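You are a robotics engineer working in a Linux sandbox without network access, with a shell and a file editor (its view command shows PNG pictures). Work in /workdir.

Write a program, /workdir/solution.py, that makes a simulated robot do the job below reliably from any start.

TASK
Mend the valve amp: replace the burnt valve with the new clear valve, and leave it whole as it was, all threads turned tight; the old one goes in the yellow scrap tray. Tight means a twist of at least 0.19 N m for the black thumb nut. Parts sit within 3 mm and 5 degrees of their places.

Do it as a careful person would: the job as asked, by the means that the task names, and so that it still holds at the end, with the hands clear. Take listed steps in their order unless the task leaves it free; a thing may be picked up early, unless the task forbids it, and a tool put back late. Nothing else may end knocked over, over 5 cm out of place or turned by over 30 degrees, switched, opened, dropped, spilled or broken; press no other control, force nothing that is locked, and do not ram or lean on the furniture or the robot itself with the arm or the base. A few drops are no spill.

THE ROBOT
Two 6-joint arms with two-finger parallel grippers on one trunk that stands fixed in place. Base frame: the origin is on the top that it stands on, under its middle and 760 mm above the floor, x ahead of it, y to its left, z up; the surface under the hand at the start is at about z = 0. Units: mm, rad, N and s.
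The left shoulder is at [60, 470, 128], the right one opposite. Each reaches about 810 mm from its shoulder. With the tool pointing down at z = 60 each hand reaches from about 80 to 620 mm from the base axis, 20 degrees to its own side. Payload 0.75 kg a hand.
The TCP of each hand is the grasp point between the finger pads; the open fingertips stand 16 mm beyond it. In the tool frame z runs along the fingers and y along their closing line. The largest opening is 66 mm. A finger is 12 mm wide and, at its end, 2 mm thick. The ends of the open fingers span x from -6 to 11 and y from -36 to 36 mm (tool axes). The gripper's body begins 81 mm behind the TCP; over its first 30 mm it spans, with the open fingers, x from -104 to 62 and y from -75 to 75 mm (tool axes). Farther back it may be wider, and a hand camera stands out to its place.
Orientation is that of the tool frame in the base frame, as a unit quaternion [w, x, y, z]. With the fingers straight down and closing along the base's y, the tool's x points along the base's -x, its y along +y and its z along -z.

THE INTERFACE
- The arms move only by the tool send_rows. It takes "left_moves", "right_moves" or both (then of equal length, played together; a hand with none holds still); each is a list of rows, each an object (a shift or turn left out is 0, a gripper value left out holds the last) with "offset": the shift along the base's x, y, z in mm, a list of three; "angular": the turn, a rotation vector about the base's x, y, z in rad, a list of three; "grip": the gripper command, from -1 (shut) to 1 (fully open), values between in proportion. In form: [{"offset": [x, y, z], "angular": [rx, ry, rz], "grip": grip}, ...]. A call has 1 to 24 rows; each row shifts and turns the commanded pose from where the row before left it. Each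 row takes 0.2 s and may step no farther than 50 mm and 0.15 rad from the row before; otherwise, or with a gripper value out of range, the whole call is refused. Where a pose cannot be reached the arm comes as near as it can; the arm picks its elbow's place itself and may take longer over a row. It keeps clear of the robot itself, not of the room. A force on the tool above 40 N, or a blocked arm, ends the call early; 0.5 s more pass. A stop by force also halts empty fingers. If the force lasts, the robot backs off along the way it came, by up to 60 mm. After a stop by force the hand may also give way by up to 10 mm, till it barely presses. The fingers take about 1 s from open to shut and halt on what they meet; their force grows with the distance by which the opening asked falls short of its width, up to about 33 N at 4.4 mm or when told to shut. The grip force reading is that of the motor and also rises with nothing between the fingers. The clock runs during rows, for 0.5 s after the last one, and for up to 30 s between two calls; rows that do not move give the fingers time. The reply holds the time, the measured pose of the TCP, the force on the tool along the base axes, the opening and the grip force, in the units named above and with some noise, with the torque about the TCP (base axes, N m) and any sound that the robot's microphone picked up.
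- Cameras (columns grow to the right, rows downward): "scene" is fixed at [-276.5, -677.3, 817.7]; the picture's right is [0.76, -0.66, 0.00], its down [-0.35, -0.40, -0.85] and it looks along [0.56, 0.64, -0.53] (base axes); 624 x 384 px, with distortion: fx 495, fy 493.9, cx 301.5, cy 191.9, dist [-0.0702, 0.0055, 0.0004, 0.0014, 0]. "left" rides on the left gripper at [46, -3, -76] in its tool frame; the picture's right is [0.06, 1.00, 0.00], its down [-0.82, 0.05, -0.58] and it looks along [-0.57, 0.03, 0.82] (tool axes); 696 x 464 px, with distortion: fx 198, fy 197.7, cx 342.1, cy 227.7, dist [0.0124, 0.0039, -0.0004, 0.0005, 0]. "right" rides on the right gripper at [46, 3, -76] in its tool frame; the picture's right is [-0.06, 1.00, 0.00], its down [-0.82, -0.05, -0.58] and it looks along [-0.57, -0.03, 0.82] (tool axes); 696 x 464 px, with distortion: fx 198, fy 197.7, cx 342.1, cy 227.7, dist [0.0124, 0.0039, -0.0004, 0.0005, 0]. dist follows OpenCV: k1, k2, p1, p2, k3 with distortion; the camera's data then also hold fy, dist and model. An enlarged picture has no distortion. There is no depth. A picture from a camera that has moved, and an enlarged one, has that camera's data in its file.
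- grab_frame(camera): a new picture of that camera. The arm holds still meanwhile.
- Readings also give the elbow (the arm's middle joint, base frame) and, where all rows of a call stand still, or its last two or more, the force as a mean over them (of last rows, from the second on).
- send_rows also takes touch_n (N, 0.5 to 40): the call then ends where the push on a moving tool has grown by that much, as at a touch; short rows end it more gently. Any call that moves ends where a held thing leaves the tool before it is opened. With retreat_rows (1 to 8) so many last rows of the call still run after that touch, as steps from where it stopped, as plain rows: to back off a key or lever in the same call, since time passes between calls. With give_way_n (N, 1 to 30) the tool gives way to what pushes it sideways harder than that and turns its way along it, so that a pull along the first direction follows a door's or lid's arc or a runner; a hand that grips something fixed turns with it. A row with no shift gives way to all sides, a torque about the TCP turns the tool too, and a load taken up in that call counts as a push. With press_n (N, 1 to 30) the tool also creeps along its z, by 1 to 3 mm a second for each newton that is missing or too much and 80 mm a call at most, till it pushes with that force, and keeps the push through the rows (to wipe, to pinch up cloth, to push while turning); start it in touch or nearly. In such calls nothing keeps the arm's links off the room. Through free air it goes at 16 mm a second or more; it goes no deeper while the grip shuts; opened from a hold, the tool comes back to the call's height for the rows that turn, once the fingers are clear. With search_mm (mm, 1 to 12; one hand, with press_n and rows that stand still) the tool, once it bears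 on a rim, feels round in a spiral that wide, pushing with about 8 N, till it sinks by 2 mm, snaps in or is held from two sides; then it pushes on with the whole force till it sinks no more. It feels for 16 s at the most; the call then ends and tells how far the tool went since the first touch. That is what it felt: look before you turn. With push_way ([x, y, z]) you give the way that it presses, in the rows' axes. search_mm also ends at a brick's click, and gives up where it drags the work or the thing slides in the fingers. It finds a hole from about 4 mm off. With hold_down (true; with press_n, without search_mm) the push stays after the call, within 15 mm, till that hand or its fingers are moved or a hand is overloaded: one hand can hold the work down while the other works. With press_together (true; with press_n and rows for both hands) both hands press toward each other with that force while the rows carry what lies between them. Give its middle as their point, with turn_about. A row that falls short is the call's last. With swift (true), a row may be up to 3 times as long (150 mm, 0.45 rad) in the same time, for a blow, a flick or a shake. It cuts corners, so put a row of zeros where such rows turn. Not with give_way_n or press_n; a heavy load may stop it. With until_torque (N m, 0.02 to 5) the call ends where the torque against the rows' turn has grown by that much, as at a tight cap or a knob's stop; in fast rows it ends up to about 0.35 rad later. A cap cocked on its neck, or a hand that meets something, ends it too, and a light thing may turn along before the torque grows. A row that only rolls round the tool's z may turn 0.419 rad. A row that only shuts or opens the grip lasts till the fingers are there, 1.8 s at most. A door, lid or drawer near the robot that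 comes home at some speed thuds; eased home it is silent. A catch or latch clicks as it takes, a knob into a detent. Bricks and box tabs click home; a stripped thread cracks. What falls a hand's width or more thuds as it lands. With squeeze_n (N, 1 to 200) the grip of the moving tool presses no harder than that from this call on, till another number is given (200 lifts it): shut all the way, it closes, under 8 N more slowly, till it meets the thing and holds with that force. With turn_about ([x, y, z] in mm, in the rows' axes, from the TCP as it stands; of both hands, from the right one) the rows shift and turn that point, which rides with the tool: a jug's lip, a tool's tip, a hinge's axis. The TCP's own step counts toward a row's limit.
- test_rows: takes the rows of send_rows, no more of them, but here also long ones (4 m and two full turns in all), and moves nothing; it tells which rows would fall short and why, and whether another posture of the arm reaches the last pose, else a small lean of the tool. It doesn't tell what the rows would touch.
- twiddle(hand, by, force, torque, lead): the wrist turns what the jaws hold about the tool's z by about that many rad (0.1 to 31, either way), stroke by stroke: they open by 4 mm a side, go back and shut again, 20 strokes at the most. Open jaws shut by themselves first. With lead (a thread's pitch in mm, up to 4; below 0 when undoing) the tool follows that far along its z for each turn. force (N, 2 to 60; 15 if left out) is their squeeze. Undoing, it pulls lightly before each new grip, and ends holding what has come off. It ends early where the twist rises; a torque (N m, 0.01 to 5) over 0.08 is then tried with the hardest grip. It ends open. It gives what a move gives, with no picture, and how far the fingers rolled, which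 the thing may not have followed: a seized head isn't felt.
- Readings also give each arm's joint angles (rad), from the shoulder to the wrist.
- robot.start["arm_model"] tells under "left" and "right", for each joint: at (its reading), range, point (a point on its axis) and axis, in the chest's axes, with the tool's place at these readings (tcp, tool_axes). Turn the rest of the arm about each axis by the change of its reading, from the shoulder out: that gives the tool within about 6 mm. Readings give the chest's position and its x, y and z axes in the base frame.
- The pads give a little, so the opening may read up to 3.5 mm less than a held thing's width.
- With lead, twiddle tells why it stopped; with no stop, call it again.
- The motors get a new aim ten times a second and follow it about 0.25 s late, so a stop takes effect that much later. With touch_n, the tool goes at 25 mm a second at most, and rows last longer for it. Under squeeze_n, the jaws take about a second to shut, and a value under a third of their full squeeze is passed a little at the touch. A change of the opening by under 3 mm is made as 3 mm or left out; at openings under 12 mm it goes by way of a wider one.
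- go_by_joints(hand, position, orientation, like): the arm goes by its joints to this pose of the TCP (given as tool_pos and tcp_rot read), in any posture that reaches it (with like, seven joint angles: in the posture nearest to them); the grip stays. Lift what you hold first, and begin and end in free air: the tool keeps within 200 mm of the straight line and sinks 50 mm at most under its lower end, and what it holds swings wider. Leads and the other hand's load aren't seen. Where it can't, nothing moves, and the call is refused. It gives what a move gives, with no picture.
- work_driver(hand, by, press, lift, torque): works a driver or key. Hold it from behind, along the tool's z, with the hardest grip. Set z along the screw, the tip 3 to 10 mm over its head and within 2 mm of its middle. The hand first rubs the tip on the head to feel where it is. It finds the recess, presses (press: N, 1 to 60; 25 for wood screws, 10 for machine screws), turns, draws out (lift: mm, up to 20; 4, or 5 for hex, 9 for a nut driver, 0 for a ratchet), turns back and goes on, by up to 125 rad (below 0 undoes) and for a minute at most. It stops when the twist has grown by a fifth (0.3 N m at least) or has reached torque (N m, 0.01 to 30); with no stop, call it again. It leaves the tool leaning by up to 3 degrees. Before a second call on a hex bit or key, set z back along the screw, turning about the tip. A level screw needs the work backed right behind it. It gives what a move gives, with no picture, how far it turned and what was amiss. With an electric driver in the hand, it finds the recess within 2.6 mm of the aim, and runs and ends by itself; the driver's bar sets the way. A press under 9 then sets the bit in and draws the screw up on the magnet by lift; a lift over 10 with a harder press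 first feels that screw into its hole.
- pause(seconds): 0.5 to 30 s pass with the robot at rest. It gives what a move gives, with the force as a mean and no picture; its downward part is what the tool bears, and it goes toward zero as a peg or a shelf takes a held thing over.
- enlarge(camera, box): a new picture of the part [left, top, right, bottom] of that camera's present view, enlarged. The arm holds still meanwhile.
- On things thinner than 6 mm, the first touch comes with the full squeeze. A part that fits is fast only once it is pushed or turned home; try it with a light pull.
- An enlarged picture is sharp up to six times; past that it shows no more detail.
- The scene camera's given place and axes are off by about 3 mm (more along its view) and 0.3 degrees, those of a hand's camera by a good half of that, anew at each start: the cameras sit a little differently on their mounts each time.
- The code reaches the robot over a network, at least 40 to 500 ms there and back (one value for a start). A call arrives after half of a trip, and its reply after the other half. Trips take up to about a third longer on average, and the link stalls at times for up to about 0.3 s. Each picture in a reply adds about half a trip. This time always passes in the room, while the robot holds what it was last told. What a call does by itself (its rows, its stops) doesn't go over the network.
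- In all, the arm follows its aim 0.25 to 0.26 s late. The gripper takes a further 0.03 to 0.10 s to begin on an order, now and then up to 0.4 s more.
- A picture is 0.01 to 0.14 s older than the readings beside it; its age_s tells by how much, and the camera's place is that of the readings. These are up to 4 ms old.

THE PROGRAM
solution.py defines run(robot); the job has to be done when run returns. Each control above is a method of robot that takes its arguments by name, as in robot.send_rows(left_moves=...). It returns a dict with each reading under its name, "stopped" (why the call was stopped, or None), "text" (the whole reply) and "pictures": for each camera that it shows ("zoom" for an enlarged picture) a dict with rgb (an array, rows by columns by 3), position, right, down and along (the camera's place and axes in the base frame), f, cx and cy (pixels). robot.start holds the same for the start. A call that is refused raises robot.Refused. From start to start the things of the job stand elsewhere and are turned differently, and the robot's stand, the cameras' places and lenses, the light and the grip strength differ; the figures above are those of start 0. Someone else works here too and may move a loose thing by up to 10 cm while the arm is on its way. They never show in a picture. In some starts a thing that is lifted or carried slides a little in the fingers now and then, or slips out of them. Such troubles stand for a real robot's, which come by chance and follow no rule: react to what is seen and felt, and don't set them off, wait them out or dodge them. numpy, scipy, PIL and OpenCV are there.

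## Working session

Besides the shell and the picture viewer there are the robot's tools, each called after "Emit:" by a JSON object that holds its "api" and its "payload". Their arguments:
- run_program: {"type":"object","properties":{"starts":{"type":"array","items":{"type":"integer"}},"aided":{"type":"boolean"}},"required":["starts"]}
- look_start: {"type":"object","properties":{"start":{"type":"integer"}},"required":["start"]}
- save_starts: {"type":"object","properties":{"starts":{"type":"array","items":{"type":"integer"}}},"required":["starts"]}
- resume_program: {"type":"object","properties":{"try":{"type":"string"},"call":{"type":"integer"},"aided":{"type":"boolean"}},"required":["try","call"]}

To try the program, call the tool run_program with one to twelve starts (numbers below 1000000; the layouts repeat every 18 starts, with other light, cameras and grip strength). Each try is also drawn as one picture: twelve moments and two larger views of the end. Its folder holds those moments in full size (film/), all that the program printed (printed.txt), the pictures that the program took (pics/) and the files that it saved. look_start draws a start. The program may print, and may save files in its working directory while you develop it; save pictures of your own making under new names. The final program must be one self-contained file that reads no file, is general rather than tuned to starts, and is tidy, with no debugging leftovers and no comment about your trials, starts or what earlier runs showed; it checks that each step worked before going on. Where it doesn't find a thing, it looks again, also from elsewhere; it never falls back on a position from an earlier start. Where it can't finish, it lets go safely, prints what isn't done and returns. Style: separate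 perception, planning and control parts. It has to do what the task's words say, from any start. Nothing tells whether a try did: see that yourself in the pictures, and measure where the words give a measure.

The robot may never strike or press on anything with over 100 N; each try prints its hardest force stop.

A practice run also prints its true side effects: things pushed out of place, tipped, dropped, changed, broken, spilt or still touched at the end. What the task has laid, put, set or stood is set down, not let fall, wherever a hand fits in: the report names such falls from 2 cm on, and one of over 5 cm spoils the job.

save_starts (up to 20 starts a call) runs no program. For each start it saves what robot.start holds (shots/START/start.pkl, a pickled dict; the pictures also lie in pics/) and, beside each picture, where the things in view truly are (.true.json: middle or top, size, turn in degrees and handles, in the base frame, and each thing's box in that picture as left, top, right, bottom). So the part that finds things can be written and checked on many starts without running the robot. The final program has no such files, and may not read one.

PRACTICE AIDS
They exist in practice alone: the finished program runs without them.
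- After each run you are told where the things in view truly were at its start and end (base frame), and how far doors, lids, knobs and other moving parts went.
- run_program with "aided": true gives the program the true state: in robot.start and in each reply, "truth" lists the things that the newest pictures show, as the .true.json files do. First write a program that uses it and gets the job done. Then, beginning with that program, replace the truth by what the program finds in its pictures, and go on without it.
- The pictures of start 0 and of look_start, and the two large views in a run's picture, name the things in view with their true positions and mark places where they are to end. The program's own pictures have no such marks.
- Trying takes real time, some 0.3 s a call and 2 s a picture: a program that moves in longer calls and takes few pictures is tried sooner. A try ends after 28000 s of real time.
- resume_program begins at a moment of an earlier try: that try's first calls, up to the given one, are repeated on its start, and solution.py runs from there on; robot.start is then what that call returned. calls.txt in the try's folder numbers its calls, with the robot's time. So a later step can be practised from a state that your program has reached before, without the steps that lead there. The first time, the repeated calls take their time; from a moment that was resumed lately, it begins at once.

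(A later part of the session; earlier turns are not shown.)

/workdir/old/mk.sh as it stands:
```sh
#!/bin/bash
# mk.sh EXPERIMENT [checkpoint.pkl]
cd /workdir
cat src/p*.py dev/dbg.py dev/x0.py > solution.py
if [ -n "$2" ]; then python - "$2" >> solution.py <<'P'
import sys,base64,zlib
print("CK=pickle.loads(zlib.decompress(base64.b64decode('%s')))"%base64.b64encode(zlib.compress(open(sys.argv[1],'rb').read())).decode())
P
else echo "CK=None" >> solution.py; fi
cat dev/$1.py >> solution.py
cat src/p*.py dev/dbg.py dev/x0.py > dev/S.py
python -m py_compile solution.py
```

Emit:
{"api": "run_program", "payload": {"starts": [101,102,103,104,105,106], "aided": true}}

```text
start 101: the program ran to its end; ended at 827 s after 518 calls; force stops 0; side effects: amp guard was dropped, not set down; picture: runs/080_start101/film.png
truly, at the start (base frame, mm): red valve amp middle [258.0, 150.0, 88.0], turned -90.0 degrees; steel valve guard middle [240.0, 150.0, 146.0], turned -90.0 degrees; clear valve middle [240.0, 186.0, 103.0], turned -90.0 degrees; clear valve middle [220.0, -35.0, 54.0], turned -90.0 degrees; black thumb nut middle [240.0, 242.0, 158.0], turned -90.0 degrees; black thumb nut middle [240.0, 58.0, 158.0], turned -90.0 degrees; burnt valve middle [240.0, 114.0, 103.0], turned -90.0 degrees; amp scrap top [309.0, -82.0, 15.0], turned -90.0 degrees; music box lid middle [268.0, -630.0, 80.0], turned to -0.0 degrees (shut 0.0, open 100.0); coffee mill crank middle [490.0, -383.0, 101.0], turned to 0.0 degrees (shut 0.0, open 360.0); coffee bean jar middle [470.0, -470.0, 50.0], turned -90.0 degrees; valve amp leaflet middle [464.0, 356.0, 133.0], turned -90.0 degrees; coffee pot middle [270.0, -263.0, 45.0], turned 90.0 degrees; music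 box crank middle [280.0, -657.0, 40.0], turned to 0.0 degrees (shut 0.0, open 360.0); music box middle [270.0, -630.0, 38.0], turned -90.0 degrees; tea glass middle [450.0, -620.0, 43.0], turned 90.0 degrees
truly, at the end (base frame, mm): 
truly, parts that move: music box lid turns from 0 (shut) to 100 (open) degrees: -0 at the start, -0 to -0 on the way, -0 at the end; coffee mill crank turns from 0 (shut) to 360 (open) degrees: 0 at the start, 0 to 0 on the way, 0 at the end; music box crank turns from 0 (shut) to 360 (open) degrees: 0 at the start, 0 to 0 on the way, 0 at the end; soda stand head slides from 0 (shut) to 150 (open) mm: 0 at the start, 0 to 0 on the way, 0 at the end; soda siphon stand gas button slides from 0 (shut) to 6 (open) mm: -0 at the start, -0 to -0 on the way, -0 at the end
stage 0.3 1 fell: ([261.0, 308.0, 60.0], -66.0, 'tilt', 30, [2.0, 118.0]) call 185
Trouble: staged.
-> True ([265.0, 335.0, 18.0], 0.0, 'tilt', 0, [11.0, 24.0]) call 218
stage 0.72 0 fell: ([273.0, 324.0, 18.0], -24.0, 'tilt', 180, [11.0, 24.0]) call 238
Trouble: staged.
-> True ([264.0, 340.0, 18.0], 0.0, 'tilt', 0, [11.0, 24.0]) call 291
stage 0.46 1 fell: ([265.0, 322.0, 58.0], -87.0, 'tilt', 37, [3.0, 113.0]) call 307
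Trouble: staged.
-> True ([266.0, 340.0, 18.0], 0.0, 'tilt', 0, [11.0, 24.0]) call 340
stage 0.25 0 fell: ([122.0, 153.0, 42.0], -2.0, 'tilt', 160, [0.0, 84.0]) call 357
Trouble: staged.
Trouble: there is no room to turn the guard over.
-> True ([271.0, 491.0, 7.0], 0.0, 'tilt', 180, [0.0, 13.0]) call 418
stage 0.88 0 Trouble: there is no room to turn the guard over.
real the hand can't get the guard to its place
fell: ([199.0, 154.0, 309.0], 0.0, 'tilt', 170, [285.0, 334.0]) call 434
Trouble: staged.
-> True ([268.0, 492.0, 7.0], -1.0, 'tilt', 180, [0.0, 13.0]) call 448
stage 0.21 0 Trouble: there is no room to turn the guard over.
real the hand can't get the guard to its place
fell: ([200.0, 153.0, 300.0], 0.0, 'tilt', 164, [264.0, 336.0]) call 468
Trouble: staged.
-> True [] call 483
stage 0.29 1 Trouble: there is no room to turn the guard over.
real the hand can't get the guard to its place
fell: ([199.0, 152.0, 299.0], 0.0, 'tilt', 162, [260.0, 339.0]) call 503
Trouble: staged.
-> True [] call 518

start 102: the program ran to its end; ended at 754 s after 441 calls; force stops 0; side effects: none; picture: runs/080_start102/film.png
truly, at the start (base frame, mm): red valve amp middle [258.0, 150.0, 88.0], turned -90.0 degrees; steel valve guard middle [240.0, 150.0, 146.0], turned -90.0 degrees; clear valve middle [240.0, 186.0, 103.0], turned -90.0 degrees; clear valve middle [220.0, -35.0, 54.0], turned -90.0 degrees; black thumb nut middle [240.0, 242.0, 158.0], turned -90.0 degrees; black thumb nut middle [240.0, 58.0, 158.0], turned -90.0 degrees; burnt valve middle [240.0, 114.0, 103.0], turned -90.0 degrees; amp scrap top [309.0, -82.0, 15.0], turned -90.0 degrees; valve amp leaflet middle [464.0, 356.0, 133.0], turned -90.0 degrees; music box lid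 middle [268.0, -630.0, 80.0], turned to -0.0 degrees (shut 0.0, open 100.0); coffee mill crank middle [490.0, -383.0, 101.0], turned to 0.0 degrees (shut 0.0, open 360.0); coffee bean jar middle [470.0, -470.0, 50.0], turned -90.0 degrees; music box crank middle [280.0, -657.0, 40.0], turned to 0.0 degrees (shut 0.0, open 360.0); music box middle [270.0, -630.0, 38.0], turned -90.0 degrees; coffee pot middle [270.0, -263.0, 45.0], turned 90.0 degrees; tea glass middle [450.0, -620.0, 43.0], turned 90.0 degrees
truly, at the end (base frame, mm): red valve amp middle [258.0, 150.0, 88.0], turned -90.0 degrees; steel valve guard middle [272.0, 214.0, 85.0], turned -95.0 degrees; clear valve middle [240.0, 186.0, 103.0], turned -90.0 degrees; clear valve middle [220.0, -35.0, 54.0], turned -90.0 degrees; black thumb nut middle [272.0, 420.0, 17.0], turned -110.0 degrees; black thumb nut middle [229.0, 419.0, 17.0], turned -99.0 degrees; burnt valve middle [240.0, 114.0, 103.0], turned -90.0 degrees; amp scrap top [309.0, -82.0, 15.0], turned -90.0 degrees; music box lid middle [268.0, -630.0, 80.0], turned to -0.0 degrees (shut 0.0, open 100.0); coffee mill crank middle [490.0, -383.0, 101.0], turned to 0.0 degrees (shut 0.0, open 360.0); coffee bean jar middle [470.0, -470.0, 50.0], turned -90.0 degrees; music box crank middle [280.0, -657.0, 40.0], turned to 0.0 degrees (shut 0.0, open 360.0); music box middle [270.0, -630.0, 38.0], turned -90.0 degrees; coffee pot middle [270.0, -263.0, 45.0], turned 90.0 degrees; tea glass middle [450.0, -620.0, 43.0], turned 90.0 degrees; coffee mill middle [503.0, -290.0, 118.0], turned -90.0 degrees
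truly, parts that move: music box lid turns from 0 (shut) to 100 (open) degrees: -0 at the start, -0 to -0 on the way, -0 at the end; coffee mill crank turns from 0 (shut) to 360 (open) degrees: 0 at the start, 0 to 0 on the way, 0 at the end; music box crank turns from 0 (shut) to 360 (open) degrees: 0 at the start, 0 to 0 on the way, 0 at the end; soda stand head slides from 0 (shut) to 150 (open) mm: 0 at the start, 0 to 0 on the way, 0 at the end; soda siphon stand gas button slides from 0 (shut) to 6 (open) mm: -0 at the start, -0 to -0 on the way, -0 at the end
stage 0.95 1 Trouble: the guard is not where it should be.
fell: ([272.0, 214.0, 85.0], -95.0, 'tilt', 90, [61.0, 109.0]) call 243
Trouble: staged.
Trouble: the guard is nowhere to be seen.
Trouble: the guard is nowhere to be seen.
-> False ([272.0, 214.0, 85.0], -95.0, 'tilt', 90, [61.0, 109.0]) call 441

start 103: the program ran to its end; ended at 350 s after 231 calls; force stops 0; side effects: amp guard is still touched; picture: runs/080_start103/film.png
truly, at the start (base frame, mm): red valve amp middle [258.0, 150.0, 88.0], turned -90.0 degrees; steel valve guard middle [240.0, 150.0, 146.0], turned -90.0 degrees; clear valve middle [240.0, 186.0, 103.0], turned -90.0 degrees; clear valve middle [220.0, -35.0, 54.0], turned -90.0 degrees; black thumb nut middle [240.0, 242.0, 158.0], turned -90.0 degrees; black thumb nut middle [240.0, 58.0, 158.0], turned -90.0 degrees; burnt valve middle [240.0, 114.0, 103.0], turned -90.0 degrees; amp scrap top [309.0, -82.0, 15.0], turned -90.0 degrees; music box lid middle [268.0, -630.0, 80.0], turned to -0.0 degrees (shut 0.0, open 100.0); coffee mill crank middle [490.0, -383.0, 101.0], turned to 0.0 degrees (shut 0.0, open 360.0); coffee bean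 jar middle [470.0, -470.0, 50.0], turned -90.0 degrees; music box crank middle [280.0, -657.0, 40.0], turned to 0.0 degrees (shut 0.0, open 360.0); music box middle [270.0, -630.0, 38.0], turned -90.0 degrees; valve amp leaflet middle [464.0, 356.0, 133.0], turned -90.0 degrees; coffee pot middle [270.0, -263.0, 45.0], turned 90.0 degrees; tea glass middle [450.0, -620.0, 43.0], turned 90.0 degrees
truly, at the end (base frame, mm): red valve amp middle [258.0, 150.0, 88.0], turned -90.0 degrees; steel valve guard middle [250.0, 153.0, 294.0], turned 0.0 degrees; clear valve middle [240.0, 186.0, 103.0], turned -90.0 degrees; clear valve middle [220.0, -35.0, 54.0], turned -90.0 degrees; black thumb nut middle [275.0, 419.0, 17.0], turned -112.0 degrees; black thumb nut middle [235.0, 419.0, 17.0], turned -90.0 degrees; burnt valve middle [240.0, 114.0, 103.0], turned -90.0 degrees; amp scrap top [309.0, -82.0, 15.0], turned -90.0 degrees; music box lid middle [268.0, -630.0, 80.0], turned to -0.0 degrees (shut 0.0, open 100.0); soda stand head middle [530.0, 70.0, 385.0], slid to 0.0 (shut 0.0, open 150.0); soda siphon stand gas button middle [530.0, 70.0, 411.0], slid to -0.0 (shut 0.0, open 6.0); coffee mill crank middle [490.0, -383.0, 101.0], turned to 0.0 degrees (shut 0.0, open 360.0); repair work board middle [265.0, 150.0, 13.0], turned -90.0 degrees; coffee bean jar middle [470.0, -470.0, 50.0], turned -90.0 degrees; music box crank middle [280.0, -657.0, 40.0], turned to 0.0 degrees (shut 0.0, open 360.0); music box middle [270.0, -630.0, 38.0], turned -90.0 degrees
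truly, parts that move: music box lid turns from 0 (shut) to 100 (open) degrees: -0 at the start, -0 to -0 on the way, -0 at the end; coffee mill crank turns from 0 (shut) to 360 (open) degrees: 0 at the start, 0 to 0 on the way, 0 at the end; music box crank turns from 0 (shut) to 360 (open) degrees: 0 at the start, 0 to 0 on the way, 0 at the end; soda stand head slides from 0 (shut) to 150 (open) mm: 0 at the start, 0 to 0 on the way, 0 at the end; soda siphon stand gas button slides from 0 (shut) to 6 (open) mm: -0 at the start, -0 to -0 on the way, -0 at the end
stage 0.53 0 fell: ([121.0, 227.0, 59.0], -1.0, 'tilt', 90, [0.0, 119.0]) call 192
Trouble: staged.
Trouble: there is no free place for the guard.
Trouble: there is no free place for the guard.
-> False ([250.0, 153.0, 294.0], 0.0, 'tilt', 90, [270.0, 319.0]) call 231

start 104: the program ran to its end; ended at 1024 s after 458 calls; force stops 0; side effects: none; picture: runs/080_start104/film.png
truly, at the start (base frame, mm): red valve amp middle [258.0, 150.0, 88.0], turned -90.0 degrees; steel valve guard middle [240.0, 150.0, 146.0], turned -90.0 degrees; clear valve middle [240.0, 186.0, 103.0], turned -90.0 degrees; clear valve middle [220.0, -35.0, 54.0], turned -90.0 degrees; black thumb nut middle [240.0, 242.0, 158.0], turned -90.0 degrees; black thumb nut middle [240.0, 58.0, 158.0], turned -90.0 degrees; burnt valve middle [240.0, 114.0, 103.0], turned -90.0 degrees; amp scrap top [309.0, -82.0, 15.0], turned -90.0 degrees; music box lid middle [268.0, -630.0, 80.0], turned to -0.0 degrees (shut 0.0, open 100.0); coffee mill crank middle [490.0, -383.0, 101.0], turned to 0.0 degrees (shut 0.0, open 360.0); valve amp leaflet middle [464.0, 356.0, 133.0], turned -90.0 degrees; soda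 stand head middle [530.0, 70.0, 385.0], slid to 0.0 (shut 0.0, open 150.0); soda siphon stand gas button middle [530.0, 70.0, 411.0], slid to -0.0 (shut 0.0, open 6.0); coffee bean jar middle [470.0, -470.0, 50.0], turned -90.0 degrees; coffee pot middle [270.0, -263.0, 45.0], turned 90.0 degrees; music box crank middle [280.0, -657.0, 40.0], turned to 0.0 degrees (shut 0.0, open 360.0)
truly, at the end (base frame, mm): red valve amp middle [258.0, 150.0, 88.0], turned -90.0 degrees; steel valve guard middle [239.0, 148.0, 84.0], turned 3.0 degrees; clear valve middle [240.0, 186.0, 103.0], turned -90.0 degrees; clear valve middle [220.0, -35.0, 54.0], turned -90.0 degrees; black thumb nut middle [263.0, 421.0, 17.0], turned -122.0 degrees; black thumb nut middle [221.0, 418.0, 17.0], turned -101.0 degrees; burnt valve middle [240.0, 114.0, 103.0], turned -90.0 degrees; amp scrap top [309.0, -82.0, 15.0], turned -90.0 degrees; soda stand head middle [530.0, 70.0, 385.0], slid to 0.0 (shut 0.0, open 150.0); soda siphon stand gas button middle [530.0, 70.0, 411.0], slid to -0.0 (shut 0.0, open 6.0); repair work board middle [265.0, 150.0, 13.0], turned -90.0 degrees; music box lid middle [268.0, -630.0, 80.0], turned to -0.0 degrees (shut 0.0, open 100.0); coffee mill crank middle [490.0, -383.0, 101.0], turned to 0.0 degrees (shut 0.0, open 360.0); soda siphon stand middle [563.0, 70.0, 220.0], turned -90.0 degrees; valve amp leaflet middle [469.0, 357.0, 133.0], turned -90.0 degrees; coffee bean jar middle [470.0, -470.0, 50.0], turned -90.0 degrees
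truly, parts that move: music box lid turns from 0 (shut) to 100 (open) degrees: -0 at the start, -0 to -0 on the way, -0 at the end; coffee mill crank turns from 0 (shut) to 360 (open) degrees: 0 at the start, 0 to 0 on the way, 0 at the end; soda stand head slides from 0 (shut) to 150 (open) mm: 0 at the start, 0 to 0 on the way, 0 at the end; soda siphon stand gas button slides from 0 (shut) to 6 (open) mm: -0 at the start, -0 to -0 on the way, -0 at the end; music box crank turns from 0 (shut) to 360 (open) degrees: 0 at the start, 0 to 0 on the way, 0 at the end
stage 0.7 0 fell: ([263.0, 304.0, 18.0], -11.0, 'tilt', 180, [11.0, 24.0]) call 198
Trouble: staged.
Trouble: the guard is not where it should be.
-> True ([263.0, 341.0, 18.0], 0.0, 'tilt', 0, [11.0, 24.0]) call 311
stage 0.09 0 fell: ([239.0, 148.0, 84.0], 3.0, 'tilt', 130, [61.0, 106.0]) call 333
Trouble: staged.
Trouble: the guard is nowhere to be seen.
Trouble: the hand can't get at the guard.
-> False ([239.0, 148.0, 84.0], 3.0, 'tilt', 130, [61.0, 106.0]) call 458

start 105: the program ran to its end; ended at 766 s after 436 calls; force stops 0; side effects: none; picture: runs/080_start105/film.png
truly, at the start (base frame, mm): red valve amp middle [258.0, 150.0, 88.0], turned -90.0 degrees; steel valve guard middle [240.0, 150.0, 146.0], turned -90.0 degrees; clear valve middle [240.0, 186.0, 103.0], turned -90.0 degrees; clear valve middle [220.0, -35.0, 54.0], turned -90.0 degrees; black thumb nut middle [240.0, 242.0, 158.0], turned -90.0 degrees; black thumb nut middle [240.0, 58.0, 158.0], turned -90.0 degrees; burnt valve middle [240.0, 114.0, 103.0], turned -90.0 degrees; amp scrap top [309.0, -82.0, 15.0], turned -90.0 degrees; valve amp leaflet middle [464.0, 356.0, 133.0], turned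 -90.0 degrees; music box lid middle [268.0, -630.0, 80.0], turned to -0.0 degrees (shut 0.0, open 100.0); coffee mill crank middle [490.0, -383.0, 101.0], turned to 0.0 degrees (shut 0.0, open 360.0); coffee bean jar middle [470.0, -470.0, 50.0], turned -90.0 degrees; soda stand head middle [530.0, 70.0, 385.0], slid to 0.0 (shut 0.0, open 150.0); music box crank middle [280.0, -657.0, 40.0], turned to 0.0 degrees (shut 0.0, open 360.0); music box middle [270.0, -630.0, 38.0], turned -90.0 degrees; soda siphon stand gas button middle [530.0, 70.0, 411.0], slid to -0.0 (shut 0.0, open 6.0)
truly, at the end (base frame, mm): red valve amp middle [258.0, 150.0, 88.0], turned -90.0 degrees; steel valve guard middle [229.0, 149.0, 84.0], turned 1.0 degrees; clear valve middle [240.0, 186.0, 103.0], turned -90.0 degrees; clear valve middle [220.0, -35.0, 54.0], turned -90.0 degrees; black thumb nut middle [285.0, 420.0, 17.0], turned -81.0 degrees; black thumb nut middle [250.0, 481.0, 6.0], turned -28.0 degrees; burnt valve middle [240.0, 114.0, 103.0], turned -90.0 degrees; amp scrap top [309.0, -82.0, 15.0], turned -90.0 degrees; music box lid middle [268.0, -630.0, 80.0], turned to -0.0 degrees (shut 0.0, open 100.0); coffee mill crank middle [490.0, -383.0, 101.0], turned to 0.0 degrees (shut 0.0, open 360.0); coffee bean jar middle [470.0, -470.0, 50.0], turned -90.0 degrees; music box crank middle [280.0, -657.0, 40.0], turned to 0.0 degrees (shut 0.0, open 360.0); music box middle [270.0, -630.0, 38.0], turned -90.0 degrees; coffee pot middle [270.0, -263.0, 45.0], turned 90.0 degrees; tea glass middle [450.0, -620.0, 43.0], turned 90.0 degrees; coffee mill middle [503.0, -290.0, 118.0], turned -90.0 degrees
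truly, parts that move: music box lid turns from 0 (shut) to 100 (open) degrees: -0 at the start, -0 to -0 on the way, -0 at the end; coffee mill crank turns from 0 (shut) to 360 (open) degrees: 0 at the start, 0 to 0 on the way, 0 at the end; soda stand head slides from 0 (shut) to 150 (open) mm: 0 at the start, 0 to 0 on the way, 0 at the end; music box crank turns from 0 (shut) to 360 (open) degrees: 0 at the start, 0 to 0 on the way, 0 at the end; soda siphon stand gas button slides from 0 (shut) to 6 (open) mm: -0 at the start, -0 to -0 on the way, -0 at the end
stage 0.42 1 fell: ([252.0, 336.0, 43.0], -74.0, 'tilt', 23, [2.0, 83.0]) call 195
Trouble: staged.
-> True ([266.0, 336.0, 18.0], 0.0, 'tilt', 0, [11.0, 24.0]) call 229
stage 0.16 0 fell: ([229.0, 149.0, 84.0], 1.0, 'tilt', 129, [61.0, 106.0]) call 251
Trouble: staged.
Trouble: the guard is nowhere to be seen.
Trouble: the guard is nowhere to be seen.
-> False ([229.0, 149.0, 84.0], 1.0, 'tilt', 129, [61.0, 106.0]) call 436

start 106: the program ran to its end; ended at 1081 s after 584 calls; force stops 0; side effects: amp guard was dropped, not set down; picture: runs/080_start106/film.png
truly, at the start (base frame, mm): red valve amp middle [258.0, 150.0, 88.0], turned -90.0 degrees; steel valve guard middle [240.0, 150.0, 146.0], turned -90.0 degrees; clear valve middle [240.0, 186.0, 103.0], turned -90.0 degrees; clear valve middle [220.0, -35.0, 54.0], turned -90.0 degrees; black thumb nut middle [240.0, 242.0, 158.0], turned -90.0 degrees; black thumb nut middle [240.0, 58.0, 158.0], turned -90.0 degrees; burnt valve middle [240.0, 114.0, 103.0], turned -90.0 degrees; amp scrap top [309.0, -82.0, 15.0], turned -90.0 degrees; valve amp leaflet middle [464.0, 356.0, 133.0], turned -90.0 degrees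; music box lid middle [268.0, -630.0, 80.0], turned to -0.0 degrees (shut 0.0, open 100.0); coffee mill crank middle [490.0, -383.0, 101.0], turned to 0.0 degrees (shut 0.0, open 360.0); coffee bean jar middle [470.0, -470.0, 50.0], turned -90.0 degrees; music box crank middle [280.0, -657.0, 40.0], turned to 0.0 degrees (shut 0.0, open 360.0); music box middle [270.0, -630.0, 38.0], turned -90.0 degrees; coffee pot middle [270.0, -263.0, 45.0], turned 90.0 degrees; tea glass middle [450.0, -620.0, 43.0], turned 90.0 degrees
truly, at the end (base frame, mm): red valve amp middle [258.0, 150.0, 88.0], turned -90.0 degrees; steel valve guard middle [242.0, 334.0, 60.0], turned 107.0 degrees; clear valve middle [240.0, 186.0, 103.0], turned -90.0 degrees; clear valve middle [220.0, -35.0, 54.0], turned -90.0 degrees; black thumb nut middle [272.0, 419.0, 17.0], turned -114.0 degrees; black thumb nut middle [260.0, 441.0, 17.0], turned -130.0 degrees; burnt valve middle [240.0, 114.0, 103.0], turned -90.0 degrees; amp scrap top [309.0, -82.0, 15.0], turned -90.0 degrees; soda stand head middle [530.0, 70.0, 385.0], slid to 0.0 (shut 0.0, open 150.0); repair work board middle [265.0, 150.0, 13.0], turned -90.0 degrees; music box lid middle [268.0, -630.0, 80.0], turned to -0.0 degrees (shut 0.0, open 100.0); coffee mill crank middle [490.0, -383.0, 101.0], turned to 0.0 degrees (shut 0.0, open 360.0); soda siphon stand middle [563.0, 70.0, 220.0], turned -90.0 degrees; valve amp leaflet middle [470.0, 357.0, 133.0], turned -89.0 degrees; coffee bean jar middle [470.0, -470.0, 50.0], turned -90.0 degrees; music box crank middle [280.0, -657.0, 40.0], turned to 0.0 degrees (shut 0.0, open 360.0)
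truly, parts that move: music box lid turns from 0 (shut) to 100 (open) degrees: -0 at the start, -0 to -0 on the way, -0 at the end; coffee mill crank turns from 0 (shut) to 360 (open) degrees: 0 at the start, 0 to 0 on the way, 0 at the end; music box crank turns from 0 (shut) to 360 (open) degrees: 0 at the start, 0 to 0 on the way, 0 at the end; soda stand head slides from 0 (shut) to 150 (open) mm: 0 at the start, 0 to 0 on the way, 0 at the end
stage 0.01 0 fell: ([243.0, 162.0, 85.0], 1.0, 'tilt', 90, [61.0, 109.0]) call 195
Trouble: staged.
-> True ([264.0, 340.0, 18.0], 0.0, 'tilt', 0, [11.0, 24.0]) call 313
stage 0.07 1 fell: ([264.0, 348.0, 35.0], -51.0, 'tilt', 15, [2.0, 68.0]) call 333
Trouble: staged.
-> True ([265.0, 341.0, 18.0], 0.0, 'tilt', 0, [11.0, 24.0]) call 368
stage 0.72 0 fell: ([268.0, 329.0, 18.0], 17.0, 'tilt', 180, [11.0, 24.0]) call 386
Trouble: staged.
-> True ([265.0, 340.0, 18.0], 180.0, 'tilt', 0, [11.0, 24.0]) call 451
stage 0.32 1 fell: ([261.0, 320.0, 58.0], 122.0, 'tilt', 27, [2.0, 113.0]) call 467
Trouble: staged.
-> True ([265.0, 339.0, 18.0], 179.0, 'tilt', 0, [11.0, 24.0]) call 503
stage 0.4 1 fell: ([242.0, 334.0, 60.0], 107.0, 'tilt', 136, [11.0, 110.0]) call 518
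Trouble: staged.
Trouble: the hand can't get at the guard.
Trouble: the hand can't get at the guard.
-> False ([242.0, 334.0, 60.0], 107.0, 'tilt', 136, [11.0, 110.0]) call 584
```

```bash
cd /workdir && ls && wc -l src/*.py && ls bak && ls runs | tail -20 && cat dev/mk.sh && cat dev/lint.py
```

```text
__pycache__
bak
dev
old
pics
runs
shots
solution.py
src
start0
v
   166 src/p1_geometry.py
   123 src/p2_parts.py
   378 src/p3_perception.py
   438 src/p3_search.py
   326 src/p4_planning.py
   231 src/p5_control.py
   588 src/p6_job.py
  2250 total
src_v1
src_v2
src_v3
src_v4
src_v5
src_v6
src_v7
src_v8
src_v9
src_v9b
v1.py
069_start223
069_start224
069_start229
069_start231
070_start229
071_start229
072_start231
073_start231
074_start231
075_start231
076_start231
077_start231
078_start231
079_start231
080_start101
080_start102
080_start103
080_start104
080_start105
080_start106
#!/bin/bash
# mk.sh [-c checkpoint.pkl] [-s last step] [-x experiment]
cd /workdir
cat src/p*.py dev/dbg.py > dev/S.py; cp dev/S.py solution.py
while getopts c:s:x:d: o; do case $o in
c) python - "$OPTARG" >> solution.py <<'P'
import sys,base64,zlib
print("CK=zlib.decompress(base64.b64decode('%s'))"%base64.b64encode(zlib.compress(open(sys.argv[1],'rb').read())).decode())
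P
;;
s) echo "STOP_AFTER=$OPTARG" >> solution.py;;
d) echo "DROPS=$OPTARG" >> solution.py;;
x) cat dev/$OPTARG.py >> solution.py;;
esac; done
python -m py_compile solution.py
import ast,re,collections
s=open('/workdir/solution.py').read(); t=ast.parse(s)
used=collections.Counter()
for n in ast.walk(t):
    if isinstance(n,ast.Name) and isinstance(n.ctx,ast.Load): used[n.id]+=1
    if isinstance(n,ast.Attribute) and isinstance(n.ctx,ast.Load): used[n.attr]+=1
for n in ast.walk(t):
    if isinstance(n,(ast.FunctionDef,ast.ClassDef)) and not used[n.name] and not n.name.startswith('__'): print('unused def',n.name)
    if isinstance(n,ast.Attribute) and isinstance(n.ctx,ast.Store) and not used[n.attr]: print('unused attr',n.attr)
    if isinstance(n,ast.Name) and isinstance(n.ctx,ast.Store) and not used[n.id] and n.id!='_': print('unused name',n.id)
    if isinstance(n,(ast.Import,ast.ImportFrom)):
        for a in n.names:
            if not used[a.asname or a.name]: print('unused import',a.name)
    if isinstance(n,ast.FunctionDef):
        L={x.id for x in ast.walk(n) if isinstance(x,ast.Name) and isinstance(x.ctx,ast.Load)}
        for x in ast.walk(n):
            if isinstance(x,ast.Name) and isinstance(x.ctx,ast.Store) and x.id not in L and x.id!='_': print('unused local',n.name,x.id)
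        for a in n.args.args:
            if a.arg not in L and a.arg!='self': print('unused arg',n.name,a.arg)
import builtins,symtable
top=symtable.symtable(s,'x','exec'); G={x.get_name() for x in top.get_symbols() if x.is_assigned() or x.is_imported() or x.is_namespace()}
def walk(tb):
    for x in tb.get_symbols():
        if x.is_global() and x.is_referenced() and x.get_name() not in G and not hasattr(builtins,x.get_name()): print('undefined',tb.get_name(),x.get_name())
    for c in tb.get_children(): walk(c)
walk(top)
print(len(s.splitlines()),'lines; long:',[i+1 for i,l in enumerate(s.splitlines()) if len(l)>120])
```

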